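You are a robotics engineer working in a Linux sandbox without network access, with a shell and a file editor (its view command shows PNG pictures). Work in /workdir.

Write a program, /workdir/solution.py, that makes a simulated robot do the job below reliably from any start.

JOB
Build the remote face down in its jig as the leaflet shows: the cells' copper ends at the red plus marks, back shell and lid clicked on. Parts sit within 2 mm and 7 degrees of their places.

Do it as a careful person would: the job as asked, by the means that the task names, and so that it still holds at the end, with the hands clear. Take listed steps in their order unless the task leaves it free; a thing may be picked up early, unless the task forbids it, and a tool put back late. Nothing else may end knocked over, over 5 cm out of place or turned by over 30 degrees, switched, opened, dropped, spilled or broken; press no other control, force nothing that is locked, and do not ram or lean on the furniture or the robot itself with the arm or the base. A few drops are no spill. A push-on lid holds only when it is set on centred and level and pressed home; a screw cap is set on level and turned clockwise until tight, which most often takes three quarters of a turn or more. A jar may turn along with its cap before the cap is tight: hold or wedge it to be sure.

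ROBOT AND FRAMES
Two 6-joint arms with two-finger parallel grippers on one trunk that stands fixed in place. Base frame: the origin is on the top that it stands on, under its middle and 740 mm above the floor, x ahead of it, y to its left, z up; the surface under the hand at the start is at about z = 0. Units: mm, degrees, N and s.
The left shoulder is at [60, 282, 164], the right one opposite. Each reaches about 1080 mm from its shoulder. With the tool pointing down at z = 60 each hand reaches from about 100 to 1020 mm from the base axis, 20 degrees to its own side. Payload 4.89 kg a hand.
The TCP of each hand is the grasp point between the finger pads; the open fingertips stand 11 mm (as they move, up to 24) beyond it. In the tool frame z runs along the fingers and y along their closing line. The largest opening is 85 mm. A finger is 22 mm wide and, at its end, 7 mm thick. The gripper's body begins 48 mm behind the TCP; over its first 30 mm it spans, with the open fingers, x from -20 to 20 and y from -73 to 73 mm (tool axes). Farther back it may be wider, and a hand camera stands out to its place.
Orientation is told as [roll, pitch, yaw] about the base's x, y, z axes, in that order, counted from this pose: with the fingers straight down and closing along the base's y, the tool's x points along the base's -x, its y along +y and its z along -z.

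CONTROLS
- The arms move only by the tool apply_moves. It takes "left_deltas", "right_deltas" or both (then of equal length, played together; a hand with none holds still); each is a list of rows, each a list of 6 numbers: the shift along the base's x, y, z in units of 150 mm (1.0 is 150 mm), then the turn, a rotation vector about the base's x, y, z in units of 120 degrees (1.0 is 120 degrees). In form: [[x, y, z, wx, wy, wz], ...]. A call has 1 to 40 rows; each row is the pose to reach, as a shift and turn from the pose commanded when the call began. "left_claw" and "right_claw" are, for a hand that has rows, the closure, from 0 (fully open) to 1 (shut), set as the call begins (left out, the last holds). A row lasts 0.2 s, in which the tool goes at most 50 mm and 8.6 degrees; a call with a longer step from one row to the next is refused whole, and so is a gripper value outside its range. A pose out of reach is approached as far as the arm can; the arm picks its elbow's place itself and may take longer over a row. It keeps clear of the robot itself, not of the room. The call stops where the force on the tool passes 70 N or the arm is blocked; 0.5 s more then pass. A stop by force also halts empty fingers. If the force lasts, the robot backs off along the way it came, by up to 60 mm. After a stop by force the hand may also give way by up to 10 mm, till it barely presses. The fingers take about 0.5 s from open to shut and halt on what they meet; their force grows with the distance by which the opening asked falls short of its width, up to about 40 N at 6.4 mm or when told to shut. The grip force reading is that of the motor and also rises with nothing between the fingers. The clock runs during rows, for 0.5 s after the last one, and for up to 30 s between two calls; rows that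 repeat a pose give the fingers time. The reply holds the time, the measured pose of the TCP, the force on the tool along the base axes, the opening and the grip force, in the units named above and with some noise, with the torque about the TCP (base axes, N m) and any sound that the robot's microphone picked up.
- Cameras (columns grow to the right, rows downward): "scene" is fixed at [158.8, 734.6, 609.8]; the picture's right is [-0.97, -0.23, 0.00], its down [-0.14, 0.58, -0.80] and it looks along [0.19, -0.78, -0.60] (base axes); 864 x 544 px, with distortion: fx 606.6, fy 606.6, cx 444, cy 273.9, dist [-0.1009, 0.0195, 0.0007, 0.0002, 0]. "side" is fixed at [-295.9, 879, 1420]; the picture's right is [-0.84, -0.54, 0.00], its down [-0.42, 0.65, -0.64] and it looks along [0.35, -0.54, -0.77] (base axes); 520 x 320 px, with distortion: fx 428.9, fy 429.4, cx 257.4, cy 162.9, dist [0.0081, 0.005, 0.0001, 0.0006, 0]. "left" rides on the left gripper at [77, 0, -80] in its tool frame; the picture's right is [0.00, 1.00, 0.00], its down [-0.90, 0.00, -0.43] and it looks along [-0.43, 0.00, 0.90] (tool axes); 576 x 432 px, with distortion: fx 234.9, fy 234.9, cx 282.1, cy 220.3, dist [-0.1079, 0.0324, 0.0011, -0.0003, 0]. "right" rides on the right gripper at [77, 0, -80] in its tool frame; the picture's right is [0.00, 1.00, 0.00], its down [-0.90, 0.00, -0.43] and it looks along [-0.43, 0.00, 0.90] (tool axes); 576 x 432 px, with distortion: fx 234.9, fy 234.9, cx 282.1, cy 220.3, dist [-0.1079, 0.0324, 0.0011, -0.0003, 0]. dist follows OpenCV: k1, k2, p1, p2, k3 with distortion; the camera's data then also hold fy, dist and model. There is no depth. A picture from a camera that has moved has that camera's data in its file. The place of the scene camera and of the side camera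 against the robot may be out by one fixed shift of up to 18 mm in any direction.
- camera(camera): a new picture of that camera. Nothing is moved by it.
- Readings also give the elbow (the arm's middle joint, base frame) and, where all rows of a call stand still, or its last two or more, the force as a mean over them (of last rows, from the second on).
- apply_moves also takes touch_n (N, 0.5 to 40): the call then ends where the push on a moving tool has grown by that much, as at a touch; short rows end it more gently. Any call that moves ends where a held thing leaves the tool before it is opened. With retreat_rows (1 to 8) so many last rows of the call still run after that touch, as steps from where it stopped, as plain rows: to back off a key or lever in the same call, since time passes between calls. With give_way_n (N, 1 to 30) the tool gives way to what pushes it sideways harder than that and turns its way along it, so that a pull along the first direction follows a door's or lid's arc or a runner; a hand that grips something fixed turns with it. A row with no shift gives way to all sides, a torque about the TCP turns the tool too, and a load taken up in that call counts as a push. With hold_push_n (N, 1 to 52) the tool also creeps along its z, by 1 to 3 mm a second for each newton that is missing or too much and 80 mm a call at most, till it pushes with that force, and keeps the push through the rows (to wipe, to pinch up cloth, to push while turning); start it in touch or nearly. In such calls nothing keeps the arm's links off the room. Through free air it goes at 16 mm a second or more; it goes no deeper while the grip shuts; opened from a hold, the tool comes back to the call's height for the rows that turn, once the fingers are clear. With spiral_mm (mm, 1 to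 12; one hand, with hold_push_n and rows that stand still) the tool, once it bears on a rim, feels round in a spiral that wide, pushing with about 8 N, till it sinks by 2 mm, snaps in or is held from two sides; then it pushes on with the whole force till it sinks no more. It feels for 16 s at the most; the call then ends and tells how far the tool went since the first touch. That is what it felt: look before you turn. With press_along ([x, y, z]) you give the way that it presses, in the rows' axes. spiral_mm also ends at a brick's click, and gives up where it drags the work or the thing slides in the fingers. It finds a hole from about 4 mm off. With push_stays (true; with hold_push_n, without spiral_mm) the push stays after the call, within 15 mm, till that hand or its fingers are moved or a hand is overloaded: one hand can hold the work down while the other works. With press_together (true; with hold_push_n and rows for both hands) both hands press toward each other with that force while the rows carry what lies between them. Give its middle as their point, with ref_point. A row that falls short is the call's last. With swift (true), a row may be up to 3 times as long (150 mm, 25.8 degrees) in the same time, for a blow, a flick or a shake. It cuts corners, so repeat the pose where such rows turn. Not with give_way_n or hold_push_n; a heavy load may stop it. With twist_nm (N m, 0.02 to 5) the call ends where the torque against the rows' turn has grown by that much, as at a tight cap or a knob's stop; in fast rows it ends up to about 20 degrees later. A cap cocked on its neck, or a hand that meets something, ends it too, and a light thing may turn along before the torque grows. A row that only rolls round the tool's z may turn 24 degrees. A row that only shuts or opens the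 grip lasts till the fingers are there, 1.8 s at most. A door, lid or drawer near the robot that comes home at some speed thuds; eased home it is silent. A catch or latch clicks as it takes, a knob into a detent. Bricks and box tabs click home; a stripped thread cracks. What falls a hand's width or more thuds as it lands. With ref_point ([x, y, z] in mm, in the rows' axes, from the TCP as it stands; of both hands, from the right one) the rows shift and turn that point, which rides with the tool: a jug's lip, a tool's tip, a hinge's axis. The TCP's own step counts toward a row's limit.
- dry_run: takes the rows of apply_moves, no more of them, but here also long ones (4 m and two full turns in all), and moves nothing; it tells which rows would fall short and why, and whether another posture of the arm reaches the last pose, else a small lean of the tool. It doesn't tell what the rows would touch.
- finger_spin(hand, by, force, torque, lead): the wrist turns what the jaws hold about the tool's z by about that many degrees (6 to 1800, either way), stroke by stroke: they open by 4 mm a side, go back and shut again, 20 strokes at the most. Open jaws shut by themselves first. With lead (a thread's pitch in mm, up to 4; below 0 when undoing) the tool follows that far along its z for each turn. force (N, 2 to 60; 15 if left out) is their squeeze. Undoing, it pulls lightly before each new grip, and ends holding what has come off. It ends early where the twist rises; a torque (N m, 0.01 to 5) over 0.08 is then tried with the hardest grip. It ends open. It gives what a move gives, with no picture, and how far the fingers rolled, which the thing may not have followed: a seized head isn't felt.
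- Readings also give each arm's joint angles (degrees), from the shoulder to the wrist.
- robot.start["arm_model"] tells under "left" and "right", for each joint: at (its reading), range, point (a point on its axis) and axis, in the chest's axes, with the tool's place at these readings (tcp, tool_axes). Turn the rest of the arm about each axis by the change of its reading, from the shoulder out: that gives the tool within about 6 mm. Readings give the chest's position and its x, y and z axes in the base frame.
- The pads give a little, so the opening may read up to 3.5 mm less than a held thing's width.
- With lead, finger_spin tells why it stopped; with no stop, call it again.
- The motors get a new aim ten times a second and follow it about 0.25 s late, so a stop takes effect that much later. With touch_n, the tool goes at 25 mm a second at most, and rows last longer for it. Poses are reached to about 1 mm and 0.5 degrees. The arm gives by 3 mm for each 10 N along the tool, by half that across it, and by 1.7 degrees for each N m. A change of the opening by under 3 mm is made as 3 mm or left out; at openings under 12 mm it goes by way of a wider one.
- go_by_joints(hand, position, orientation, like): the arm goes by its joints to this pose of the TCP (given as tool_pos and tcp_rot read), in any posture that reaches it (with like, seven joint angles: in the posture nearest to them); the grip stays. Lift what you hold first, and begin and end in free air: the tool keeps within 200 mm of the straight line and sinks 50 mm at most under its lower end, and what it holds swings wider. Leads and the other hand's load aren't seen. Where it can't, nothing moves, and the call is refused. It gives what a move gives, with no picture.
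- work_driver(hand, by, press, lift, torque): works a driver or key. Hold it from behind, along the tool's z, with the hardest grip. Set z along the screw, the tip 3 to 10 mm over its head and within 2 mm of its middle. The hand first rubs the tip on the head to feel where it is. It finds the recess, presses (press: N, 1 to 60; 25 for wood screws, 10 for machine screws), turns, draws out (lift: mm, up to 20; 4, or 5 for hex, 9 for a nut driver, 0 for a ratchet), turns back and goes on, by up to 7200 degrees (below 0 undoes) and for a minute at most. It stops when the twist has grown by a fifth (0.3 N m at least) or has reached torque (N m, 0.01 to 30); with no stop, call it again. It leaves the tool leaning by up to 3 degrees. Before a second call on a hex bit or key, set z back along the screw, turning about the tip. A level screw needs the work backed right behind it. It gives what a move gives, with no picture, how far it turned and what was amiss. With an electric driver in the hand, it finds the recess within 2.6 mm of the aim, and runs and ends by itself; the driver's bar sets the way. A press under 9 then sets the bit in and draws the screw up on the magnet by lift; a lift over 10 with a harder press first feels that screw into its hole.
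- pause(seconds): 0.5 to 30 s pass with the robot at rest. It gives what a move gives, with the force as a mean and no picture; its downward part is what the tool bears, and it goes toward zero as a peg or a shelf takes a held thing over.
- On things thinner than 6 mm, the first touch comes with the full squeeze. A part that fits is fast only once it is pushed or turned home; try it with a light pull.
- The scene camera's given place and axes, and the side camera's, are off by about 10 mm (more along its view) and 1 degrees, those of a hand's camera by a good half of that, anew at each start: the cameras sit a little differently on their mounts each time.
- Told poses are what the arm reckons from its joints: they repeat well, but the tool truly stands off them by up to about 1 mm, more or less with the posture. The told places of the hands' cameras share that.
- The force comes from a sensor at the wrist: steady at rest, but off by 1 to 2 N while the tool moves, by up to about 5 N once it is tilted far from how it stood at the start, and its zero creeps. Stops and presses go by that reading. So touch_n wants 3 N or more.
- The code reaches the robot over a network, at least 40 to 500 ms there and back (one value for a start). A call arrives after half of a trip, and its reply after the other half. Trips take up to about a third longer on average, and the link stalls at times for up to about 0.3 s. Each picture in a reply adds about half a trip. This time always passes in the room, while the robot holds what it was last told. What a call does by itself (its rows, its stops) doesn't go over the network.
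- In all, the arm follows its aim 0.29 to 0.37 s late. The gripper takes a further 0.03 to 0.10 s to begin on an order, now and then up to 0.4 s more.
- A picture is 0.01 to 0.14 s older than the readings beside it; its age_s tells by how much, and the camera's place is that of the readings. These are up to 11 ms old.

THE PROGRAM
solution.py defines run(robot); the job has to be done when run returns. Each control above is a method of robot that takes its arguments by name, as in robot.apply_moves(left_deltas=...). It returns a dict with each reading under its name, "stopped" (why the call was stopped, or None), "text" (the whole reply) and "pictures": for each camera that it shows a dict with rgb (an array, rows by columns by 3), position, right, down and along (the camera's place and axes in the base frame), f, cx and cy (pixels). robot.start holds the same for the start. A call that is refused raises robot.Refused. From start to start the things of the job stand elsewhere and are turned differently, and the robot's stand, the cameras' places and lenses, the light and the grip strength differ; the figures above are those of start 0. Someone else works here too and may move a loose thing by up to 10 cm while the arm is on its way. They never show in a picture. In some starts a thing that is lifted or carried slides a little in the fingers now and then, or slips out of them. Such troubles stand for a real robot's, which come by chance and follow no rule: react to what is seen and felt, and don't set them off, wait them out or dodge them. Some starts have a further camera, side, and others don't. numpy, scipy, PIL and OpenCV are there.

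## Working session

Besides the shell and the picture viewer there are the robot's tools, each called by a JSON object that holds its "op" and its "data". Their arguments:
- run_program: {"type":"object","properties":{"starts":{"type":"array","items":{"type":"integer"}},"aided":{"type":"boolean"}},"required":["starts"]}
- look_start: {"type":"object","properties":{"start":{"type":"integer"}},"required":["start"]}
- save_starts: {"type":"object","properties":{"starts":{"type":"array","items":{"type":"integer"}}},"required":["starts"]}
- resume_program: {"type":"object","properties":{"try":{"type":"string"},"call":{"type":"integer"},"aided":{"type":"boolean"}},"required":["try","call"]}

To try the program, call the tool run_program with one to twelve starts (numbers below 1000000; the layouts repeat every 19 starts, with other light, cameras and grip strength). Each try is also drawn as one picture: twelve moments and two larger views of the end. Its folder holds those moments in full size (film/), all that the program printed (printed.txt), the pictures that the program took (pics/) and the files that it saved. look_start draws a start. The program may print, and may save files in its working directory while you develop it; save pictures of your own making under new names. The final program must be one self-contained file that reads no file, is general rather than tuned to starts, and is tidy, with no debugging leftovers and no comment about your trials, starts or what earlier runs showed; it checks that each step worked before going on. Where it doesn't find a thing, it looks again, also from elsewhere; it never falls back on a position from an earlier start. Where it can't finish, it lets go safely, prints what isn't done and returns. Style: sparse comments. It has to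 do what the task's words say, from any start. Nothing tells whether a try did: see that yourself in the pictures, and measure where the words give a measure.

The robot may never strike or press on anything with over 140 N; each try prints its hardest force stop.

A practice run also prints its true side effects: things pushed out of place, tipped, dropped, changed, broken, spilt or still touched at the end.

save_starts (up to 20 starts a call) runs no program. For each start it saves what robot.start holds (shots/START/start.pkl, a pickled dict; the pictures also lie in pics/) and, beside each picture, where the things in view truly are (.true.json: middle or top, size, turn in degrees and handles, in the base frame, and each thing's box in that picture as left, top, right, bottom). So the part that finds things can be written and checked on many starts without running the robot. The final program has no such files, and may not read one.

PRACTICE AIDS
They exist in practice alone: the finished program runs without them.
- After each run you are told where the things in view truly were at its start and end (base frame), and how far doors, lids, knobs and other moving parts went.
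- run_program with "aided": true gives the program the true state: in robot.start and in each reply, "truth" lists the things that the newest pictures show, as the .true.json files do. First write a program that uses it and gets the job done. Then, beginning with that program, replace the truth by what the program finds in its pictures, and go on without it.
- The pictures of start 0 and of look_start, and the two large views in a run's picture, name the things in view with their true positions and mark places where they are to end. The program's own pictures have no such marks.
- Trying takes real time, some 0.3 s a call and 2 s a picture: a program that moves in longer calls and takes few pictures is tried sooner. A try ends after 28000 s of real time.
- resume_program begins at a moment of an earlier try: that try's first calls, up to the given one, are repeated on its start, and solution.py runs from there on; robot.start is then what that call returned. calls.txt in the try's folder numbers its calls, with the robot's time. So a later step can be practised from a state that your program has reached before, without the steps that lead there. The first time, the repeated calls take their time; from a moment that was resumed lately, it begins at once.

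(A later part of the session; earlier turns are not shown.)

```bash
cd /workdir; cat src/p1_geometry.py src/p2_models.py
```

```text
"""Builds the remote in its jig with two arms, guided by the hand cameras and by touch.

Lengths are in mm and angles in degrees. Poses are 4x4 matrices.
"""
import contextlib
import functools
import itertools

import cv2
import numpy as np
from scipy import ndimage
from scipy.spatial.transform import Rotation


# ---------------------------------------------------------------- geometry

def pose(x=0.0, y=0.0, z=0.0, yaw=0.0, pitch=0.0, roll=0.0):
    T = np.eye(4)
    T[:3, :3] = Rotation.from_euler('xyz', [roll, pitch, yaw], degrees=True).as_matrix()
    T[:3, 3] = x, y, z
    return T


def twist(v):
    """Poses from shifts and rotation vectors, (..., 6)."""
    v = np.asarray(v, float)
    T = np.zeros(v.shape[:-1] + (4, 4))
    T[..., :3, :3] = Rotation.from_rotvec(v[..., 3:], degrees=True).as_matrix()
    T[..., :3, 3] = v[..., :3]
    T[..., 3, 3] = 1
    return T


def untwist(T):
    return np.r_[T[:3, 3], Rotation.from_matrix(T[:3, :3]).as_rotvec(degrees=True)]


def inv(T):
    return np.linalg.inv(T)


def apply(T, points):
    return np.asarray(points, float) @ T[:3, :3].T + T[:3, 3]


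def carry(poses, points):
    """The points at each of many poses."""
    return points @ poses[:, :3, :3].transpose(0, 2, 1) + poses[:, None, :3, 3]


def shifted(T, x=0.0, y=0.0, z=0.0):
    return pose(x, y, z) @ T


def wrap(angle):
    return (angle + 180.0) % 360.0 - 180.0


def norm(v):
    return np.linalg.norm(v, axis=-1)


def first(items):
    return items[0]


def yaw_of(T):
    return np.degrees(np.arctan2(T[1, 0] - T[0, 1], T[0, 0] + T[1, 1]))


def tilt_of(T):
    return np.degrees(np.arccos(np.clip(T[2, 2], -1, 1)))


def turn_between(A, B):
    return norm(untwist(inv(A) @ B)[3:])


def levelled(T):
    return pose(*T[:3, 3], yaw_of(T))


DOWN = pose(pitch=180)
CAMERA_LEAN = 25.5
NOMINAL_MOUNT = pose(77, 0, -80, pitch=-CAMERA_LEAN) @ pose(yaw=90)
PAD_HALF, PAD_THICK = 11.0, 6.6
FULL_OPENING = 85.2


def tip_reach(opening):
    """How far the fingertips stand beyond the TCP."""
    return np.interp(opening, [0, 12.5, 17.2, 25.2, 38.5, 51.2, 60, 68.5, 77, 85.2],
                     [24.0, 24.5, 24.55, 24.25, 23.15, 21.15, 19.25, 17.05, 14.3, 11.1])


def mirrored(boxes, xs=(1,), ys=(1, -1)):
    return [sorted((b[0] * i, b[1] * i)) + sorted((b[2] * j, b[3] * j)) + list(b[4:])
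            for b in boxes for i in xs for j in ys]


def gripper_boxes(opening):
    """The gripper in its tool frame, as boxes (x0, x1, y0, y1, z0, z1)."""
    y, tip = opening / 2, tip_reach(opening)
    return np.array(mirrored([[-PAD_HALF, PAD_HALF, y, y + PAD_THICK, tip - 38, tip],
                              [-8, 8, y, y + 13.5, tip - 38, tip - 4.5],
                              [-19.5, 19.5, y + 1, y + 17, tip - 50, tip - 33],
                              [-15, 15, y + 1, y + 35, tip - 58, tip - 36],
                              [-20, 20, min(y, 12), 74, -70, tip - 52],
                              [-38, 38, 0, 45, -150, -52]]))


def lattice(box, spacing=20.0):
    """Points that span a box."""
    axes = [np.linspace(low, high, 2 + int((high - low) / spacing)) for low, high in np.reshape(box, (3, 2))]
    return np.array(list(itertools.product(*axes)))


def blocked(points, eye, boxes, shrink=0.2):
    """Which points the boxes hide from the eye."""
    if not len(boxes):
        return np.zeros(len(points), bool)
    ray = (eye - points)[:, None] + 1e-9
    a = (boxes[:, 0::2] + shrink - points[:, None]) / ray
    b = (boxes[:, 1::2] - shrink - points[:, None]) / ray
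    near, far = np.minimum(a, b).max(2), np.maximum(a, b).min(2)
    return ((far > np.maximum(near, 0)) & (near < 1)).any(1)


def distance_to(points, boxes):
    """Signed distance from each point to the nearest box."""
    d = np.maximum(boxes[:, 0::2] - points[:, None], points[:, None] - boxes[:, 1::2])
    return (norm(np.maximum(d, 0)) + np.minimum(d.max(2), 0)).min(1)


def lift_over(points, things, margin=0.4):
    """How far the points have to be raised to clear the things, each given as (boxes, level pose)."""
    height = 0.0
    for boxes, T in things:
        p = apply(inv(T), points)[:, None]
        over = ((p[..., :2] > boxes[:, [0, 2]] - margin) & (p[..., :2] < boxes[:, [1, 3]] + margin)).all(2)
        height = max(height, (over * (boxes[:, 5] - p[..., 2])).max())
    return height


class Stuck(Exception):
    """A step could not be done this time."""


class Lost(Stuck):
    """A part was not found anywhere on the bench."""


MISHAPS = (Stuck, ValueError, cv2.error)


# ---------------------------------------------------------------- models of the parts
# A part's x axis points to the remote's infrared end, its z axis up as it lies in the jig.

def line(a, b, gap=0.0, radius=0.0):
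    """Edge samples: point, direction, facing normal, and the radius of a round outline."""
    a, b = np.array(a, float), np.array(b, float)
    length = norm(b - a)
    n = int(np.clip((length - 2 * gap) / 1.3, 1, 36))
    t = gap + (np.arange(n) + 0.5) / n * (length - 2 * gap)
    return [np.r_[a + s * (b - a) / length, (b - a) / length, 0, 0, 0, radius] for s in t]


def rectangle(x, y, z, half_x, half_y, gap=0.6):
    corners = [(x + i * half_x, y + j * half_y, z) for i, j in ((1, 1), (-1, 1), (-1, -1), (1, -1))]
    return [e for k in range(4) for e in line(corners[k - 1], corners[k], gap)]


def uprights(xs, half_y, z0, z1):
    return [e for x in xs for y in (-half_y, half_y) for e in line((x, y, z0), (x, y, z1), 0.8)]


def compass(n):
    angles = np.arange(n) * 2 * np.pi / n
    return np.c_[np.cos(angles), np.sin(angles)]


def circle(x, y, z, radius, n=8):
    return [np.r_[x + radius * c, y + radius * s, z, -s, c, 0, 0, 0, 0, 0] for c, s in compass(n)]


def hoop(x, radius):
    return [np.r_[x, radius * c, radius * s, 0, -s, c, 0, c, s, 0] for c, s in compass(24)]


def both_sides(edges, xs=(1,)):
    return [e * np.r_[[i, j, 1] * 3, 1] for e in edges for i in xs for j in (1, -1)]


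def plus_mark(x, y, z):
    arm = both_sides(line((1.2, 0.6, 0), (2.9, 0.6, 0)) + line((0.6, 1.2, 0), (0.6, 2.9, 0)), (1, -1))
    return [e + np.r_[x, y, z, np.zeros(7)] for e in arm * 3]


def patch(x0, x1, y0, y1, z, nx=3, ny=3):
    return [(x, y, z) for x in np.linspace(x0, x1, nx) for y in np.linspace(y0, y1, ny)]


def ring(half_x, half_y, z):
    return patch(-half_x, half_x, -half_y, half_y, z, 6, 2) + patch(-half_x, half_x, -half_y, half_y, z, 2, 6)


def outline(colour, half_x, half_y, height, margin):
    """Probes that expect the colour just inside a box's outline and not just outside it."""
    return [(colour, 1, ring(half_x - margin, half_y - margin, height)),
            (colour, -1, ring(half_x + margin, half_y + margin, height), ring(half_x + margin, half_y + margin, 0))]


def flat_outline(colour, half_y, height, around):
    """The same for a thin part that lies on its face."""
    inside, outside = ([(0, y, x + height / 2) for x, y, _ in ring(height / 2 + m, half_y + m, 0)] for m in (-2, 3.5))
    return [(colour, 1, inside), (colour, -1, outside), ('ground', -0.5, inside), ('bright pink', -1, inside),
            (around, 0.5, outside)]


def end_outline(colour, half_x, half_y, height):
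    """The same for a thin part that stands on its end."""
    inside = [(-half_x / 2, y, x + height / 2) for x, y, _ in patch(2 - height / 2, height / 2 - 2, 2 - half_y, half_y - 2, 0, 3, 5)]
    outside = [[(x, y, z + height / 2) for x, z, _ in ring(half_x + 2.5, height / 2 + 2.5, 0)] for y in (half_y, -half_y)]
    return [(colour, 1, inside), (colour, -0.7, *outside), ('ground', -0.5, inside), ('bright pink', -1, inside),
            ('plain', 0.4, [(0, y, x + height / 2) for x, y, _ in ring(height / 2 + 3.5, half_y + 3.5, 0)])]


UPRIGHT, FLAT, ON_END, OVERTURNED = 'upright', 'flat', 'on end', 'overturned'
UPSIDE_DOWN = pose(pitch=180)


class Model:
    """Edges for exact fits, boxes for hiding and collisions, colour probes for searches.

    A probe is (colour, weight, points[, points]); of paired points the poorer match counts.
    Each posture has its own probes: a thin part may lie flat or stand on its end, others may lie upside down.
    Searches start from the rests (on the table or a stand), the perches (on the work) and, after a fall, the tumbles.
    The doubt is taken off the score of a part that other things easily resemble.
    """

    def __init__(self, name, edges, boxes, probes=(), rests=(pose(),), perches=(), tumbles=(), fallen=None, flat_edges=(),
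                 symmetric=False, doubt=0.0):
        self.name, self.rests, self.perches, self.tumbles, self.doubt = name, list(rests), list(perches), list(tumbles), doubt
        self.edges, self.flat_edges = (np.array(e, float).reshape(-1, 10) for e in (edges, [*edges, *flat_edges]))
        self.boxes = np.array(boxes, float).reshape(-1, 6)
        self.probes = {posture: [(p[0], p[1], np.array(p[2:], float)) for p in group]
                       for posture, group in {UPRIGHT: probes, **(fallen or {})}.items()}
        self.low, self.high = self.boxes[:, 0::2].min(0), self.boxes[:, 1::2].max(0)
        self.middle = (self.low + self.high) / 2
        self.bounds = np.c_[self.low - 3, self.high + 3].reshape(1, 6)
        self.corners = np.array(list(itertools.product(*zip(self.low, self.high))))
        self.hull = lattice(np.c_[self.low, self.high])
        self.symmetries = [pose(), pose(yaw=180)][:1 + symmetric]

    def posture(self, T):
        fit = {UPRIGHT: abs(T[2, 2]), FLAT: abs(T[2, 0]), ON_END: abs(T[2, 1]), OVERTURNED: -2 * T[2, 2] - 0.3}
        return max(self.probes, key=fit.get)

    def lies_flat(self, T):
        return self.posture(T) == FLAT

    def grounded(self, T):
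        return shifted(T, z=-apply(T, self.corners)[:, 2].min())

    def footprint(self, T):
        """An upright box round the part, and its frame."""
        frame = pose(*T[:2, 3], 0, yaw_of(T))
        corners = apply(inv(frame) @ T, self.corners)
        return np.c_[corners.min(0), corners.max(0)].reshape(1, 6), frame

    def half_turned(self, T, axis):
        return T @ pose(*self.middle, **{axis: 180}) @ pose(*-self.middle)

    def aliases(self, T):
        """The poses that come to the same; of a part that lies flat, either long edge may become the foot."""
        return [U @ same for U in [T, self.half_turned(T, 'roll')][:1 + self.lies_flat(T)] for same in self.symmetries]

    def nearest(self, T, other):
        return min(self.aliases(T), key=lambda U: turn_between(U, other))


KEYS = [((i - 1.5) * 12.5, (j - 1) * 12.5) for i in range(4) for j in range(3)]

JIG = Model(
    'front shell',
    both_sides(line((61, 32.75, 13), (84, 32.75, 13), 0.6) + line((84, 13.7, 13), (84, 32.75, 13), 0.6)
               + line((61, 25.6, 13), (61, 32.75, 13), 0.6) + line((77, 13.7, 13), (84, 13.7, 13), 0.6)
               + line((84, 13.7, 4.6), (84, 32.75, 4.6), 0.6) + line((61, 25.6, 4.6), (61, 32.75, 4.6), 0.6)
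               + uprights((61, 84), 32.75, 4.6, 13), (1, -1))
    + rectangle(0, 0, 4.6, 104.5, 34.2, 2)
    + [e for x, y in KEYS for e in rectangle(x - 31.2, y, 11, 3.5, 5, 2)]
    + rectangle(9, 0, 11, 4.8, 11.3, 2) + rectangle(45, 0, 11, 15.4, 14.4, 2),
    [[-104.5, 104.5, -34.2, 34.2, 0, 4.6], [-76.4, 76.4, -25.2, 25.2, 9, 11]]
    + mirrored([[61, 84, 25.3, 32.75, 4.6, 13], [76.8, 84, 13.7, 32.75, 4.6, 13]], (1, -1))
    + mirrored([[-76.4, 76.4, 23.2, 25.2, 9, 16], [74.5, 76.4, 8.3, 25.2, 9, 16], [-76.4, -74.5, -1, 25.2, 9, 16],
                [24.7, 65.3, 17.3, 19.3, 9, 14], [24.7, 26.7, -1, 19.3, 9, 14], [63.3, 65.3, -1, 19.3, 9, 14],
                [69.3, 71.3, 5, 13.4, 9, 16], [18, 23, 10.5, 15.5, 9, 16.1], [-65.5, -60.5, 9.5, 14.5, 9, 16.1]])
    + [[19.3, 21.7, -14.2, -11.8, 16, 20], [-64.2, -61.8, 10.8, 13.2, 16, 20]],
    [('navy', 2, [(i * x, j * y, 13) for i in (1, -1) for j in (1, -1)
                  for x, y in ((64, 29), (70, 29), (76, 29), (81, 29), (80.5, 22), (80.5, 16.5))]),
     ('navy', -1, [(i * x, j * y, 13) for i in (1, -1) for j in (1, -1) for x, y in ((54, 29), (92, 22), (70, 19), (81, 5))]),
     ('neutral', 1, patch(-100, 100, -8, 8, 8, 9, 2))])

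DISPLAY = Model(
    'display', rectangle(0, 0, 4.3, 18, 17) + rectangle(0, 0, 0, 18, 17) + rectangle(-15.25, 0, 4.8, 1.75, 14),
    [[-18, 18, -17, 17, 0, 4.3]],
    [('pink', 1, patch(-15.2, -15.2, -12.5, 12.5, 4.6, 1, 8)), ('neutral', 1, patch(-10, 15.5, -14.5, 14.5, 4.3, 4, 4)),
     ('pink', -0.5, patch(-15.2, -15.2, -16, 16, 4.6, 1, 2) + patch(-11, -11, -12, 12, 4.3, 1, 2)),
     ('spot', -0.4, patch(-9, 13, -12, 12, 4.3, 5, 5)), ('neutral', -0.3, ring(20.5, 19.5, 4.3), ring(20.5, 19.5, 0))],
    [pose(z=17), pose()], [pose(z=12)])

MAT = Model(
    'key mat',
    rectangle(0, 0, 3.3, 25, 19, 3) + rectangle(0, 0, 0, 25, 19, 3) + [e for x, y in KEYS for e in circle(x, y, 3.5, 1.75)],
    [[-25, 25, -19, 19, 0, 3.3], [-22, 22, -17, 17, -3, 0]],
    outline('neutral', 25, 19, 3.3, 2.5)
    + [('spot', 1, [(x, y, 3.4) for x, y in KEYS]), ('spot', -1, patch(-12.5, 12.5, -6.25, 6.25, 3.3, 3, 2))],
    [pose(z=20), pose(z=3)], symmetric=True)

BUTTON = Model(
    'power button',
    rectangle(0, 0, 4, 6.5, 14, 2) + rectangle(0, 0, 0, 6.5, 14, 2) + rectangle(0, 0, -4, 4.5, 11, 2) + circle(0, 0, 4.2, 1.75, 12),
    [[-6.4, 6.4, -13.8, 13.8, 0, 4], [-4.5, 4.5, -11, 11, -4, 0]],
    outline('orange', 6.4, 13.8, 4, 2) + [('spot', 0.3, [(0, 0, 4.1)])], [pose(z=21), pose(z=4)],
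    tumbles=[UPSIDE_DOWN, pose(pitch=70)], symmetric=True,
    fallen={OVERTURNED: outline('orange', 6.4, 13.8, 4, 2) + [('orange', 0.3, *[[p] for p in patch(-2.5, 2.5, -2.5, 2.5, -2, 3, 3)])]})

WINDOW_PROFILE = [(-2.3, 0), (-2.3, 11), (0.1, 11), (0.1, 8), (1.9, 8), (2.3, 3), (2.3, 0)]
WINDOW_TOP = patch(-1.2, 1.2, -7, 7, 11.5, 2, 4)
WINDOW_BODY = WINDOW_TOP + patch(-1.1, -1.1, -10, 10, 11.5, 1, 2) + patch(0, 0, -7, 7, 5, 1, 4)
WINDOW = Model(
    'red window',
    both_sides([e for z in (0, 11.5) for a, b in zip(WINDOW_PROFILE, WINDOW_PROFILE[1:]) for e in line((*a, z), (*b, z), 0.2)])
    + uprights((-2.3, 0.1), 11, 0, 11.5) + uprights((1.9,), 8, 0, 11.5),
    [[-2.3, 0.1, -11, 11, 0, 11.5], [-1, 1.9, -8, 8, 0, 11.5], [-1, 2.3, -3, 3, 0, 11.5]],
    [('red', 1, WINDOW_BODY), ('bright pink', -2, WINDOW_BODY),
     ('red', -0.7, ring(4.8, 13.5, 11.5), ring(4.8, 13.5, 0)),
     ('ground', -0.5, WINDOW_TOP), ('plain', 0.4, patch(-5, 5, -14, 14, 11.5, 2, 2))],
    [pose(), pose(z=8), pose(z=2.3, pitch=90), pose(z=2.3, pitch=-90), pose(z=11, roll=90)],
    [pose(z=13), pose(z=17, pitch=90), pose(z=17, pitch=-90)],
    fallen={FLAT: flat_outline('red', 11, 11.5, 'plain'), ON_END: end_outline('red', 2.3, 11, 11.5)})

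BOARD = Model(
    'circuit board',
    rectangle(0, 0, 1.6, 67, 20, 2) + rectangle(0, 0, 0, 67, 20, 2) + both_sides(rectangle(-15, 9.5, 1.8, 3.25, 3.25) * 2)
    + circle(21.5, -13, 1.6, 1.8) + circle(-62, 12, 1.6, 1.8) + circle(3, 0, 9.6, 6, 24) + rectangle(38.5, 0, 3, 5.8, 5.8),
    [[-67, 67, -20, 20, 0, 1.6], [-2, 8, -5, 5, 1, 9.6], [32.7, 44.3, -5.8, 5.8, 1, 3]],
    outline('green', 67, 20, 1.6, 3)
    + [('green', -0.5, patch(-15, -15, -9.5, 9.5, 1.8, 1, 2) + patch(36, 41, -3, 3, 3, 2, 2) + [(3, 0, 9.6)]),
       ('green', 0.5, patch(15, 15, -12, 12, 1.6, 1, 2) + patch(-41, -36, -3, 3, 1.6, 2, 2))], [pose(z=17), pose(z=2)])
BOARD_SIDES = Model('board sides', [], BOARD.boxes,
                    [('green', sign, patch(-64, 64, -y, y, 1.6, 40, 2)) for sign, y in ((1, 19.3), (-1, 20.7))])

BACK = Model(
    'back shell',
    both_sides(line((-15.8, 25.2, 17.5), (76.4, 25.2, 17.5), 1) + line((-76.4, 25.2, 8.3), (-16, 25.2, 8.3), 1)
               + line((-76.4, 25.2, 0), (76.4, 25.2, 0), 1) + line((76.4, 0, 17.5), (76.4, 25.2, 17.5), 0.6)
               + line((-15.8, 0, 17.5), (-15.8, 25.2, 17.5), 0.6) + line((-76.4, 0, 8.3), (-76.4, 25.2, 8.3), 0.6)
               + line((-76.4, 0, 0), (-76.4, 25.2, 0), 0.6) + line((76.4, 8.3, 0), (76.4, 25.2, 0), 0.6))
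    + uprights((76.4,), 25.2, 0, 17.5) + uprights((-76.4,), 25.2, 0, 8.3)
    + plus_mark(-36, 9.5, 5.1) + plus_mark(-52, -9.5, 5.1),
    [[-15.8, 76.4, -25.2, 25.2, 0, 17.5], [-76.4, 0, -25.2, 25.2, 0, 5], [-76.4, -74.4, -25.2, 25.2, 0, 8.3],
     [-21.5, -15, -23, 23, 0, 14.7], [-72, -64.3, -17, 17, 0, 10.7], [-70, 70, -23, 23, -4, 0]]
    + mirrored([[-76.4, 0, 23.2, 25.2, 0, 8.3]]
               + [[x - 2.2, x + 2.2, y - 1, y + 1, 0, 10] for x in (-58, -30) for y in (2.9, 16.1)]),
    [('neutral', 1, patch(-12, 73, -22, 22, 17.5, 7, 3) + patch(-73, -26, -21, 21, 7, 4, 2)),
     ('neutral', -1, ring(80.4, 29.2, 17.5), ring(80.4, 29.2, 0)),
     ('spot', 0.4, [(-36, 9.5, 5), (-52, -9.5, 5)]), ('spot', -0.4, patch(0, 66, -15, 15, 17.5, 6, 2))],
    [pose(z=12), pose(z=4)], [pose(z=21)])

PLATE_TOP = patch(0, 0, -13, 13, 10.5, 1, 10)
PAST_PLATE = patch(0, 0, -19, 19, 10.5, 1, 2) + patch(0, 0, -23, 23, 10.5, 1, 2)
PLATE = Model(
    'contact plate', rectangle(0, 0, 10.5, 1.0, 14.7) + rectangle(0, 0, 0, 1.5, 15),
    [[-1.5, 1.5, -15, 15, 0, 10.5]],
    [('sheen', 0.7, PLATE_TOP), ('spot', 0.4, PLATE_TOP), ('brown', -0.8, PLATE_TOP), ('red', -1, PLATE_TOP), ('navy', -1, PLATE_TOP),
     ('ground', 0.6, patch(-6, -6, -12, 12, 10.5, 1, 5) + PAST_PLATE, patch(6, 6, -12, 12, 10.5, 1, 5) + PAST_PLATE),
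     ('sheen', -0.5, PAST_PLATE), ('spot', -0.4, PAST_PLATE), ('spot', -0.6, ring(7, 20, 10.5), ring(7, 20, 0))],
    [pose(), pose(z=8), pose(z=1.5, pitch=90), pose(z=6, roll=24), pose(z=6, roll=-24)],
    [pose(z=22), pose(z=27, pitch=90), pose(z=35, pitch=90), pose(z=6.3, roll=7), pose(z=6.3, roll=-7)],
    fallen={FLAT: flat_outline('neutral', 15, 10.5, 'ground')}, flat_edges=uprights((-1.5, 1.5), 15, 0, 10.5) * 2,
    symmetric=True, doubt=0.15)

CELL = Model(
    'cell', line((-22, 0, 0), (21, 0, 0), 1, 5.1) + line((-22, 0, 0), (21, 0, 0), 1, -5.1)
    + [e for x in (-21.5, 12.0, 21.0) for e in hoop(x, 5.1)],
    [[-22.1, 22.1, -3.6, 3.6, -3.6, 3.6], [-22.1, 22.1, -5.1, 5.1, -0.1, 0.1], [-22.1, 22.1, -0.1, 0.1, -5.1, 5.1]],
    [('copper', 1, patch(15, 19, -2.5, 2.5, 1, 3, 3)), ('neutral', 0.6, patch(-18, 8, -3, 3, 1, 7, 2)),
     ('dark', 0.6, patch(-18, 8, -3.5, 3.5, 0, 7, 2)), ('dark', -0.6, patch(-18, 8, -9, 9, 0, 7, 2)),
     ('copper', -0.4, patch(15, 19, -9, 9, 0, 2, 2) + [(27, 0, 0)]), ('dark', -0.2, patch(-28, -28, -2, 2, 0, 1, 3))],
    [pose(z=19), pose(z=5.1)], [pose(z=30)])

LID = Model(
    'battery lid',
    rectangle(0, 0, 9.2, 30, 25.1, 1) + both_sides(line((-30, 25.1, 0), (30, 25.1, 0), 1) + line((-30, 0, 0), (-30, 25.1, 0), 1))
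    + both_sides(line((-28, 23.1, 0), (30, 23.1, 0), 1) + line((-28, 0, 0), (-28, 23.1, 0), 1) + line((30, 0, 7.2), (30, 23.1, 7.2), 1))
    + uprights((-30, 30), 25.1, 0, 9.2) + [e for x in (17.4, 20, 22.6) for e in line((x, -9, 9.2), (x, 9, 9.2), 1)],
    [[-30, 30, -25.1, 25.1, 7.2, 9.2], [-30, -28, -25.1, 25.1, 0, 9.2]]
    + mirrored([[-30, 30, 23.1, 25.1, 0, 9.2], [-12, 12, 21.9, 23.1, -3.8, 9.2]]),
    outline('blue', 30, 25.1, 9.2, 2.5), [pose(z=3.8)], [pose(z=16), pose(z=29)], [UPSIDE_DOWN],
    {OVERTURNED: outline('blue', 30, 25.1, 9.2, 2.5)})

SHEET = [(x, -96 + 0.51 * z, z) for x in np.linspace(-203, 203, 11) for z in (8, 20)]
BEFORE_SHEET = patch(-203, 203, -104, -104, 0, 11, 1) + patch(-218, 218, -100, -92, 0, 2, 3)
LEAFLET = Model(
    'leaflet', [], [[-210, 210, -97 + 0.51 * z, 97, z, z + 15] for z in range(0, 265, 15)],
    [('paper', 1, SHEET), ('table', -1, SHEET), ('table', 1, BEFORE_SHEET), ('paper', -1, BEFORE_SHEET)])


def finger_model(opening):
    y, tip = opening / 2, tip_reach(opening)
    edges = line((-PAD_HALF, y, tip - 34), (-PAD_HALF, y, tip - 4)) + line((-7, y, tip), (7, y, tip)) * 2
    return Model('fingers', both_sides(edges), gripper_boxes(opening)[:2])
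```

```bash
cd /workdir; cat dev/zb.py dev/z6.py dev/rp.py dev/rs.sh dev/aid.py; cat dev/xb.py
```

```text
"""benchmark helpers: episodes of fallen parts"""
exec(open('/workdir/dev/rp.py').read())
import time
class EH:
    def __init__(s,name,mount,room): s.name,s.mount,s.room=name,mount,room
def episodes():
    for i,e in enumerate(pickle.load(open('/workdir/tmp/eps.pkl','rb'))):
        r=e['room']; room=Room([np.array([60,420.]),np.array([60,-420.])]); room.left,room.right,room.front=r[:3]; room.leaflet=np.array(r[3]); room.leaflet_boxes=LEAFLET.boxes
        name=max(('left','right'),key=lambda n:sum(s['name']==n for s in e['shots']))
        h=EH(name,e['mounts'][name],room); V=[]
        for s in sorted(e['shots'],key=lambda s:s['tag']):
            if s['name']==name: h.tool,h.opening=s['tool'],s['opening']; V.append(View(s['picture'],h))
        k=e['key'][0]; jig=e['jig'][name]
        if len(V)>1: yield i,STEPS[k].model,V[:3],[(JIG,jig)]+[(s.model,jig@s.seat) for s in STEPS[:k]],np.array(e['key'][1]),e['key'][3]
    global note
    note=lambda *a:None
    for i,run,k,ns,c,tilt in ((100,'043_start7618',6,((251,85.2),(679,85.2),(257,19)),(259,-107,5),90),(101,'043_start7618',6,((336,85.2),(562,85.2),(565,19)),(259,-107,5),90),
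            (102,'043_start7618',6,((251,85.2),(254,19)),(259,-107,5),90),(103,'043_start7609',1,((137,85.2),(156,85.2),(162,29)),(259,277.5,12),180),
            (104,'043_start7609',1,((174,85.2),(185,85.2),(178,29)),(259,277.5,12),180),(105,'043_start7609',1,((200,85.2),(203,29)),(300,261,12),180),
            (106,'043_start7618',6,((233,85.2),(235,19),(239,19)),(254,-110,12),7),(107,'040_start5716',6,((361,85.2),(364,46)),(282,-440,6),90)):
        job=rebuild(run); job.placed=STEPS[:k]; V=[jview(job,run,n,o) for n,o in ns]
        yield i,STEPS[k].model,V,job.screens(),np.array(c,float),tilt
def sheet(ims,out,n=6):
    while len(ims)%n: ims.append(ims[0]*0)
    cv2.imwrite(out,np.vstack([np.hstack(ims[i:i+n]) for i in range(0,len(ims),n)]))
def crop(v,model,T,c,label):
    p=v.project(np.array([c],float))[0]; half=int(max(30,0.75*norm(v.project(apply(T,model.corners))-v.project(apply(T,model.middle)[None])).max()*1.8))
    k=130/half; M=np.array([[k,0,130-k*p[0]],[0,k,130-k*p[1]]]); im=cv2.warpAffine(v.rgb[:,:,::-1],M,(260,260),flags=cv2.INTER_CUBIC)
    im=np.clip(im*235/max(np.percentile(im,99.5),40),0,255).astype(np.uint8).copy()
    for q in v.visible_edges(model,T)[1]: cv2.circle(im,tuple(np.round(q*k+M[:,2]).astype(int).tolist()),1,(0,255,255),-1)
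    cv2.putText(im,label,(3,14),0,0.5,(255,255,255),1); return im
exec(open('/workdir/dev/zb.py').read())
sel=eval(sys.argv[1]); ims=[]
for i,m,V,screens,c,tilt in episodes():
    if not sel(i,m): continue
    rng=np.random.default_rng(i); a=rng.uniform(0,6.28)
    guess=m.grounded(pose(c[0]+12*np.cos(a),c[1]+12*np.sin(a),0,rng.uniform(-180,180)))
    t=time.time(); s,T=settle_on(m,guess,V,screens,True); e=apply(T,m.middle)-c
    print(i,m.name,len(V),f'score {s:.2f} err {norm(e):.1f}',e,f'tilt {tilt_of(T):.0f}/{tilt}',m.posture(T),f'{time.time()-t:.0f}s','  BAD' if norm(e)>3 else '',flush=True)
    ims+=[crop(v,m,T,c,f'{i} {s:.2f}') for v in V[:2]]
sheet(ims,sys.argv[2],8)
"""replay from a run's pics"""
import glob,json,sys,types,warnings,os
warnings.simplefilter('ignore')
SRC=os.environ.get('SRC','src')
exec(''.join(open(f).read() for f in sorted(glob.glob(f'/workdir/{SRC}/p[1-5]_*.py'))))
np.set_printoptions(precision=2,suppress=True,linewidth=170)
def fmt(w):
    e=Rotation.from_matrix(w[:3,:3]).as_euler('xyz',degrees=True)
    return f'<{w[0,3]:.1f} {w[1,3]:.1f} {w[2,3]:.1f} r{e[0]:.1f} p{e[1]:.1f} y{e[2]:.1f}>'
class FH:
    def __init__(s,name): s.name=name; s.mount=NOMINAL_MOUNT.copy(); s.room=ROOM; s.opening=85.2
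ROOM=Room([np.array([60,282.]),np.array([60,-282.])]); ROOM.left,ROOM.right,ROOM.front=600,-650,700
ROOM.leaflet=pose(800,yaw=-90); ROOM.leaflet_boxes=LEAFLET.boxes
H={n:FH(n) for n in ('left','right')}
def load(run,n,opening=85.2):
    f=glob.glob(f'/workdir/runs/{run}/pics/{n:03d}_*.png')[0]; name=f.split('_')[-1][:-4]
    j=json.load(open(f[:-3]+'json')); j['rgb']=cv2.imread(f)[...,::-1]
    C=np.eye(4); C[:3,:3]=Rotation.from_matrix(np.array([j['right'],j['down'],j['along']]).T).as_matrix(); C[:3,3]=j['position']
    h=H[name]; h.tool=C@inv(NOMINAL_MOUNT); h.opening=opening
    return View(j,h)
def calib(run,ns):
    views=[load(run,n) for n in ns]
    scores,poses=zip(*map(find_jig,views))
    jig,q=fit_mount(views[0].hand,views,poses)
    print('calib',fmt(jig),q,untwist(inv(NOMINAL_MOUNT)@views[0].hand.mount)); return jig
def numbers(run,name=''): return sorted(int(os.path.basename(f)[:3]) for f in glob.glob(f'/workdir/runs/{run}/pics/*_{name}*.png') if os.path.basename(f)[:3]!='000')
def draw(view,items,box=None,s=3):
    im=np.clip(view.rgb[...,::-1]*1.3,0,255).astype(np.uint8); im=cv2.resize(im,None,fx=s,fy=s,interpolation=cv2.INTER_CUBIC)
    for m,T,c in items:
        for p in view.visible_edges(m,T)[1]: cv2.circle(im,tuple(np.int32((p+0.5)*s)),1,c,-1)
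    return im if box is None else im[box[1]*s:box[3]*s,box[0]*s:box[2]*s]
import pickle
class FR:
    class Refused(Exception): pass
    def __init__(s): s.start=pickle.load(open('/workdir/shots/0/start.pkl','rb'))
def put_tool(job,h,T,opening=None):
    job.link.readings[h.name+'_tool_pos']=T[:3,3].tolist(); job.link.readings[h.name+'_tcp_rot']=Rotation.from_matrix((T@DOWN)[:3,:3]).as_euler('xyz',degrees=True).tolist()
    if opening is not None: job.link.readings[h.name+'_gripper_width']=opening
def jview(job,run,n,opening=85.2):
    v=load(run,n,opening); h=getattr(job,v.hand.name); v.hand=h; put_tool(job,h,v.tool,opening); put_tool(job,h.other,h.other.rest,85.2); job.hand=h; return v
def rebuild(run):
    """the job's state after the survey, from the run's pictures"""
    job=Job(FR()); f=f'/workdir/tmp/state_{run}.pkl'
    if not os.path.exists(f):
        views=[]
        for name in ('right','left'):
            ns=numbers(run,name)[:9]; h=getattr(job,name)
            job.room.widen(jview(job,run,ns[0]))
            vs=[jview(job,run,n) for n in ns[1:4]]
            job.jig[h],q=fit_mount(h,vs,[find_jig(v)[1] for v in vs]); print(name,ns,q)
            vs=[jview(job,run,n) for n in ns[4:9]]; job.room.widen(vs[-1]); views+=vs
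        job.room.leaflet,job.room.leaflet_boxes=find_leaflet(views),LEAFLET.boxes
        for step in sorted(STEPS,key=lambda step:(step.model in (WINDOW,PLATE),-np.prod(step.model.high-step.model.low))): job.spot(step,views)
        s=job
        pickle.dump(dict(call=0,placed=0,hand='left',mounts={h.name:h.mount.tolist() for h in (s.left,s.right)},jig={h.name:T.tolist() for h,T in s.jig.items()},
            room=[float(s.room.left),float(s.room.right),float(s.room.front),s.room.leaflet.tolist()],places={STEPS.index(k):T.tolist() for k,T in s.places.items()}),open(f,'wb'))
    R=pickle.load(open(f,'rb'))
    for h in (job.left,job.right): h.mount=np.array(R['mounts'][h.name]); job.jig[h]=np.array(R['jig'][h.name])
    job.room.left,job.room.right,job.room.front=R['room'][:3]; job.room.leaflet=np.array(R['room'][3]); job.room.leaflet_boxes=LEAFLET.boxes
    job.places={STEPS[k]:np.array(T) for k,T in R['places'].items()}
    job.stands=[(np.array([[-70,70,-70,70,0,STANDS_Z]]),pose(*T[:2,3])) for T in job.places.values() if T[2,3]>10]
    return job
def note(*w): print('  ',*[fmt(x) if isinstance(x,np.ndarray) and x.shape==(4,4) else f'{x:.2f}' if isinstance(x,(float,np.floating)) else x for x in w])
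def show_options(job,step,T,n=6,views=()):
    for c,h,g,U,take,put in sorted(job.options(step,T,views),key=first)[:n]:
        print(f'     {c:.0f} {h.name} {g.use} w{g.width} gc{g.cost:.0f} take {fmt(take@DOWN)} room {min(h.clearance(shifted(V,z=z),g.width+14,h.other.rest) for V in (take,) for z in (0,40)):.0f}')
#!/bin/bash
# rs.sh RUN CALL PLACED HAND [extra python file]
cd /workdir; ./build.sh dev/aid.py
python - "$@" >> solution.py <<'P'
import sys,pickle
run,call,placed,hand=sys.argv[1:5]
R=pickle.load(open(f'/workdir/tmp/state_{run}.pkl','rb')); R.update(call=int(call),placed=int(placed),hand=hand)
R['places']={k:v for k,v in R['places'].items() if k>=int(placed)}
print('RESUME =',R)
P
[ -n "$5" ] && cat $5 >> solution.py; python -m py_compile solution.py


# ======== DEV ========
import pickle, traceback, time, warnings
warnings.simplefilter('ignore')
np.set_printoptions(precision=2, suppress=True, linewidth=170)
LOG = open('log.txt', 'a', buffering=1)
def fmt(w):
    if isinstance(w, np.ndarray) and w.shape == (4, 4):
        e = Rotation.from_matrix(w[:3, :3]).as_euler('xyz', degrees=True)
        return f'<{w[0,3]:.1f} {w[1,3]:.1f} {w[2,3]:.1f} r{e[0]:.1f} p{e[1]:.1f} y{e[2]:.1f}>'
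    if isinstance(w, (float, np.floating)): return f'{w:.2f}'
    return str(w)
T0 = time.time(); JOB = [None]
def note(*w):
    print(f'[{NOW[0]}]', *map(fmt, w), *([f'(wall {time.time() - T0:.0f}s, robot {JOB[0].link.readings["time"]:.0f}s)'] if w[0] == '==' else []), file=LOG)
    if w[0] == '==': JOB[0].dump()
    if w[0] in ('TROUBLE', 'GAVE UP') and not isinstance(w[1], Stuck): traceback.print_exc(file=LOG); print('BUG', w[1])
NOW = [0]; TIMES = open('times.txt', 'a', buffering=1)
_call = Link.call
def call(self, control, **a):
    t = time.time(); t0 = self.readings['time']
    try: r = _call(self, control, **a)
    finally: NOW[0] += 1
    print(NOW[0], control, 'touch_n' in a, round(self.readings['time'] - t0, 1), round(time.time() - t, 1), file=TIMES)
    if r.get('stopped') and 'as much as was asked' not in r['stopped']: note('STOP', r['stopped'][:150])
    for k in r:
        if not k.startswith("stops so far") and k not in self.robot.start and k not in ('stopped', 'text', 'pictures', 'truth') and control == 'apply_moves' and not any(w in k for w in ('allow a turn', 'mean force', 'stopped in')): note('KEY', k, r[k])
    for l in r.get('text', '').splitlines():
        if l.split(':')[0] not in r and not l.startswith('stopped') and control == 'apply_moves' or 'click' in l or 'thud' in l: note('TEXT', l[:300])
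    if control == 'dry_run' and 'every row' not in r['text']: note('DRY', r['text'][:200])
    return r
Link.call = call
_view = View.__init__
def view_init(s, picture, hand): _view(s, picture, hand); s.picture = picture
View.__init__ = view_init
TRUE = {'display': 'display', 'key mat': 'key mat', 'power button': 'orange power button', 'red window': 'red window', 'circuit board': 'circuit board',
        'back shell': 'back shell', 'contact plate': 'contact plate', 'cell': 'small black cell', 'battery lid': 'battery lid'}
class Logged(Job):
    def __init__(s, robot):
        super().__init__(robot); s.shots = []; s.states = []; JOB[0] = s
    def state(s):
        return dict(call=NOW[0], placed=len(s.placed), hand=s.hand and s.hand.name, mounts={h.name: h.mount.tolist() for h in (s.left, s.right)}, jig={h.name: T.tolist() for h, T in s.jig.items()},
                    room=[float(s.room.left), float(s.room.right), float(s.room.front), s.room.leaflet.tolist()], places={STEPS.index(k): T.tolist() for k, T in s.places.items()})
    def dump(s):
        s.states.append(s.state())
        pickle.dump(s.states, open('states.pkl', 'wb'))
    def look(s, tag):
        v = s.hand.look(); tr = s.link.readings.get('truth', [])
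        s.shots.append(dict(picture=v.picture, name=s.hand.name, tool=v.tool, opening=v.opening, tag=tag, truth=tr, call=NOW[0], step=len(s.placed),
                            load=s.hand.load and s.hand.load[1], places={STEPS.index(k): T for k, T in s.places.items()}))
        if tag not in ('low', 'calib', 'marks', 'over', 'lifted') and len(s.placed) < 10 and tr:
            m = STEPS[len(s.placed)].model; c = [t for t in tr if t['name'] == TRUE[m.name]]
            t = min(c, key=lambda t: norm(np.array(t['centre']) - v.tool[:3, 3])) if c else None
            note('  true', tag, *((t['centre'], t['yaw'], t['tilt']) if t else ()))
        return v
def run(robot):
    job = Logged(robot)
    try:
        if 'RESUME' in globals():
            R = RESUME; NOW[0] = R['call']
            for h in (job.left, job.right): h.mount = np.array(R['mounts'][h.name]); job.jig[h] = np.array(R['jig'][h.name])
            job.hand = getattr(job, R['hand']); job.placed = STEPS[:R['placed']]
            job.room.left, job.room.right, job.room.front = R['room'][:3]; job.room.leaflet = np.array(R['room'][3]); job.room.leaflet_boxes = LEAFLET.boxes
            job.places = {STEPS[k]: np.array(T) for k, T in R['places'].items()}
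            globals().get('experiment', lambda j: j.build())(job)
        else: globals().get('experiment', lambda j: j.run())(job)
        note('==', 'end')
    except Exception: traceback.print_exc(file=LOG); print('CRASH')
    pickle.dump(dict(shots=job.shots, mounts={h.name: h.mount for h in (job.left, job.right)}, jig={h.name: T for h, T in job.jig.items()}, state=job.state()), open('shots.pkl', 'wb'))

# practice only: let parts fall on the work, to exercise the recovery
PATIENCE = 330
_put = Job.put; DROPS = set(); RNG = [None]; PLAN = [None]
SETS = [{0, 1, 2, 3, 4, 5, 6}, {3, 4, 7, 8, 9}, {1, 3, 5, 6}, {0, 2, 7, 8, 9}]
def put(self, step):
    hand = self.hand; k = len(self.placed); rng = RNG[0]
    if k in PLAN[0] and k not in DROPS:
        DROPS.add(k)
        def tool(jig, height): return jig @ shifted(step.seat, 0, 0, height) @ inv(hand.load[1])
        goal = tool(self.jig[hand], max(step.entry, self.obstruction(tool(pose(), 0), hand.grip.width)) + 7)
        poses = hand.route(goal)
        fine = [U for A, B in zip([hand.tool] + poses, poses) for U in hand.between(A, B, 3)]
        path = np.array([T[:3, 3] for T in fine]); left = norm(path[:, :2] - path[-1, :2])
        want = rng.uniform(3, 28); i = int(abs(left - want).argmin())
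        near = int(norm(np.array([T[:3, 3] for T in poses]) - path[i]).argmin())
        hand.follow(poses[:max(0, near)] + hand.between(poses[near - 1] if near else hand.tool, fine[i]))
        lean = twist(np.r_[rng.uniform(-3, 3, 2), 0, rng.normal(size=2) * (5 if hand.grip.width < 6 else 1.0), rng.normal() * 4])
        T = hand.tool; hand.play(hand.between(T, pose(*T[:3, 3]) @ lean @ pose(*-T[:3, 3]) @ T))
        note('DROP', inv(self.jig[hand] @ step.seat) @ hand.tool @ hand.load[1], 'left', left[i])
        hand.play([hand.tool] * 2, hand.grip.width + 5)
        hand.play([shifted(hand.tool, z=6)] * 2, hand.grip.width + 5)
        raise Stuck('the held thing left the tool (practice)')
    return _put(self, step)
Job.put = put
def experiment(job):
    RNG[0] = np.random.default_rng(int(abs(job.left.tool[0, 3]) * 1000 + abs(job.right.tool[1, 3]) * 77))
    PLAN[0] = SETS[RNG[0].integers(4)]; note('plan', PLAN[0])
    last = max(PLAN[0]); build = job.assemble
    def assemble(step):
        if STEPS.index(step) > last: raise Stuck("practice over")
        build(step)
    job.assemble = assemble
    job.run()
```

```bash
cd /workdir; cat dev/mock.py; cat dev/z2.py dev/z1.py; cat dev/sum.sh; nproc; ls runs | tail -30
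```

```text
"""kinematic mock: exercises the task logic with injected failures (no real vision)"""
import pickle,sys,json,traceback,time
for f in ('p1_geometry','p2_models','p3_vision','p4_motion','p5_task'): exec(compile(open(f'/workdir/src/{f}.py').read(),f,'exec'))
seed=int(sys.argv[1]); P=float(sys.argv[2]); rng=np.random.default_rng(seed)
class R:
    class Refused(Exception): pass
    def __init__(s):
        s.start=pickle.load(open('/workdir/shots/0/start.pkl','rb')); s.r={k:v for k,v in s.start.items() if k!='pictures'}; s.n=0
    def dry_run(s,**a): return dict(s.r,text='every row is in reach',stopped=None)
    def camera(s,camera): return dict(s.r,pictures=s.start['pictures'],stopped=None)
    def apply_moves(s,**a):
        s.n+=1; out={}
        for h in (job.left,job.right):
            rows=a.get(h.name+'_deltas')
            if rows is None: continue
            assert 1<=len(rows)<=40
            rows=np.array(rows); T0=h.tool; prev=np.zeros(6)
            for r in rows:
                assert norm(r[:3]-prev[:3])*150<=50.01, 'shift'
                assert turn_between(twist(np.r_[0,0,0,r[3:]*120]),twist(np.r_[0,0,0,prev[3:]*120]))<=8.6,'turn'
                prev=r
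            T=twist(np.r_[0,0,0,prev[3:]*120])@T0; T[:3,3]=T0[:3,3]+prev[:3]*150
            stopped=None
            if 'touch_n' in a and h.opening<1:
                T[2,3]+=2+.4*a['touch_n']+(3 if rng.random()<P else 0); stopped='as much as was asked'
                if a['touch_n']>20 and rng.random()>3*P: out['heard']='snap'
            elif 'touch_n' in a and h.load and rng.random()<3*P: T[2,3]+=6; stopped='as much as was asked'
            if 'hold_push_n' in a and rng.random()<.5 and h.load: T[2,3]-=6
            e=Rotation.from_matrix((T@DOWN)[:3,:3]).as_euler('xyz',degrees=True)
            s.r[h.name+'_tool_pos']=T[:3,3].tolist(); s.r[h.name+'_tcp_rot']=e.tolist()
            if h.name+'_claw' in a:
                w=85.2*(1-a[h.name+'_claw'])
                if h.grip and w<h.grip.width and sys._getframe(4).f_code.co_name=='close_on' and rng.random()>P: w=h.grip.width
                s.r[h.name+'_gripper_width']=w
            if rng.random()<P/8:
                stopped='force'
                if rng.random()<.5 and h.load: s.r[h.name+'_gripper_width']=0.0
        return dict(s.r,stopped=stopped,**out)
job=Job(R())
S=pickle.load(open(f'/workdir/runs/{sys.argv[3]}/states.pkl','rb'))[0]
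TR={STEPS[k]:np.array(T) for k,T in S['places'].items()}
CUR=[None]
def note(*w):
    if w[0] in('==','TROUBLE','GAVE UP'): print(*w,end=' | ')
def recognise(model,views,doubts,guesses=()):
    st=STEPS[len(job.placed)]; return (1.7 if rng.random()>P else .2),TR[st],views[0]
def settle_on(m,T,*a): return 1.7,T
def fit_edges(m,T,*a,**k): return T,.8
def track(m,h,v): return h
def cramped(*a): return rng.random()<.3
def survey():
    for h in (job.left,job.right):
        h.mount=np.array(S['mounts'][h.name]); job.jig[h]=np.array(S['jig'][h.name]); T=h.rest if h is job.right else tool_at(380,250,340)
        job.link.robot.r[h.name+'_tool_pos']=T[:3,3].tolist(); job.link.robot.r[h.name+'_tcp_rot']=Rotation.from_matrix((T@DOWN)[:3,:3]).as_euler('xyz',degrees=True).tolist()
    job.link.readings.update(job.link.robot.r); job.hand=job.left
    job.room.left,job.room.right,job.room.front=S['room'][:3]; job.room.leaflet=np.array(S['room'][3]); job.room.leaflet_boxes=LEAFLET.boxes
    job.places=dict(TR)
job.survey=survey
t=time.time(); job.run(); print('calls',job.link.robot.n,round(time.time()-t),'s')
exec(open('/workdir/dev/rp.py').read())
run='043_start7609'; _n=note; note=lambda *a:None; job=rebuild(run); note=_n; job.placed=STEPS[:1]; st=STEPS[1]
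for s in job.placed: job.places.pop(s,None)
for s,T in job.places.items(): print(s.model.name,fmt(T))
job.places[st]=pose(255,259,4,-100); job.disturbed=True
job.find=lambda *a: print('FIND')
vs=[]; ims=[]
for n,o in ((137,85.2),(140,44),(144,29),(147,44),(156,85.2),(159,44),(162,29),(174,85.2),(178,29),(185,85.2),(187,16),(200,85.2),(203,29),(206,29)):
    if o>80: vs=[]
    if n==200: job.places[st]=shifted(T,40,-15)
    T=job.places[st]
    v=jview(job,run,n,o); vs=job.locate(st,vs+[v]); T=job.places.setdefault(st,T); job.misses=[]; print(n,fmt(T),apply(T,BUTTON.middle)); show_options(job,st,T,2,vs)
    c=v.project(apply(T,BUTTON.middle)[None])[0].astype(int)
    ims.append(draw(v,[(BUTTON,T,(0,255,255))],(c[0]-40,c[1]-40,c[0]+40,c[1]+40),4))
ims.append(ims[0]*0)
cv2.imwrite('tmp/m2.png',np.vstack([np.hstack(ims[i:i+5]) for i in (0,5,10)]))
exec(open('/workdir/dev/rp.py').read())
run='043_start7618'; _n=note; note=lambda *a:None; job=rebuild(run); note=_n; job.placed=STEPS[:6]; st=STEPS[6]
for s in job.placed: job.places.pop(s,None)
print(fmt(job.places[st]), fmt(job.jig[job.right]))
vs=[]; ims=[]
for n,o in ((233,85.2),(235,19),(239,19)):
    v=jview(job,run,n,o); vs=job.locate(st,vs+[v]); T=job.places[st]; print(n,fmt(T),apply(T,PLATE.middle)); show_options(job,st,T,3,vs)
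    print('tool',fmt(v.tool@DOWN))
    c=v.project(apply(T,PLATE.middle)[None])[0].astype(int)
    ims.append(draw(v,[(PLATE,T,(0,0,255))],(c[0]-45,c[1]-45,c[0]+45,c[1]+45),6))
cv2.imwrite('tmp/m.png',np.hstack(ims))
#!/bin/bash
for r in /workdir/runs/$1_*; do echo "## $(basename $r)"; grep "TROUBLE\|] == \|turning\|Traceback\|GAVE\|dragged\|offered\|leant\|held push" $r/log.txt | sed 's/(wall.*//; s/stopped in row//; s/; the commanded.*//; s/TROUBLE/!/; s/== //; s/turning.*/turning/; s/dragged.*/dragged/; s/offered.*/offered/' | cut -c1-90 | head -${N:-45} | tr '\n' '|'; echo; done
2
039_start5702
039_start5704
039_start5705
039_start5706
039_start5707
039_start5708
039_start5709
040_start5703
040_start5710
040_start5711
040_start5712
040_start5713
040_start5715
040_start5716
040_start5718
041_start5716
042_start5710
042_start5711
042_start5713
042_start5715
042_start5716
042_start5718
043_start7600
043_start7602
043_start7604
043_start7607
043_start7609
043_start7613
043_start7616
043_start7618
```

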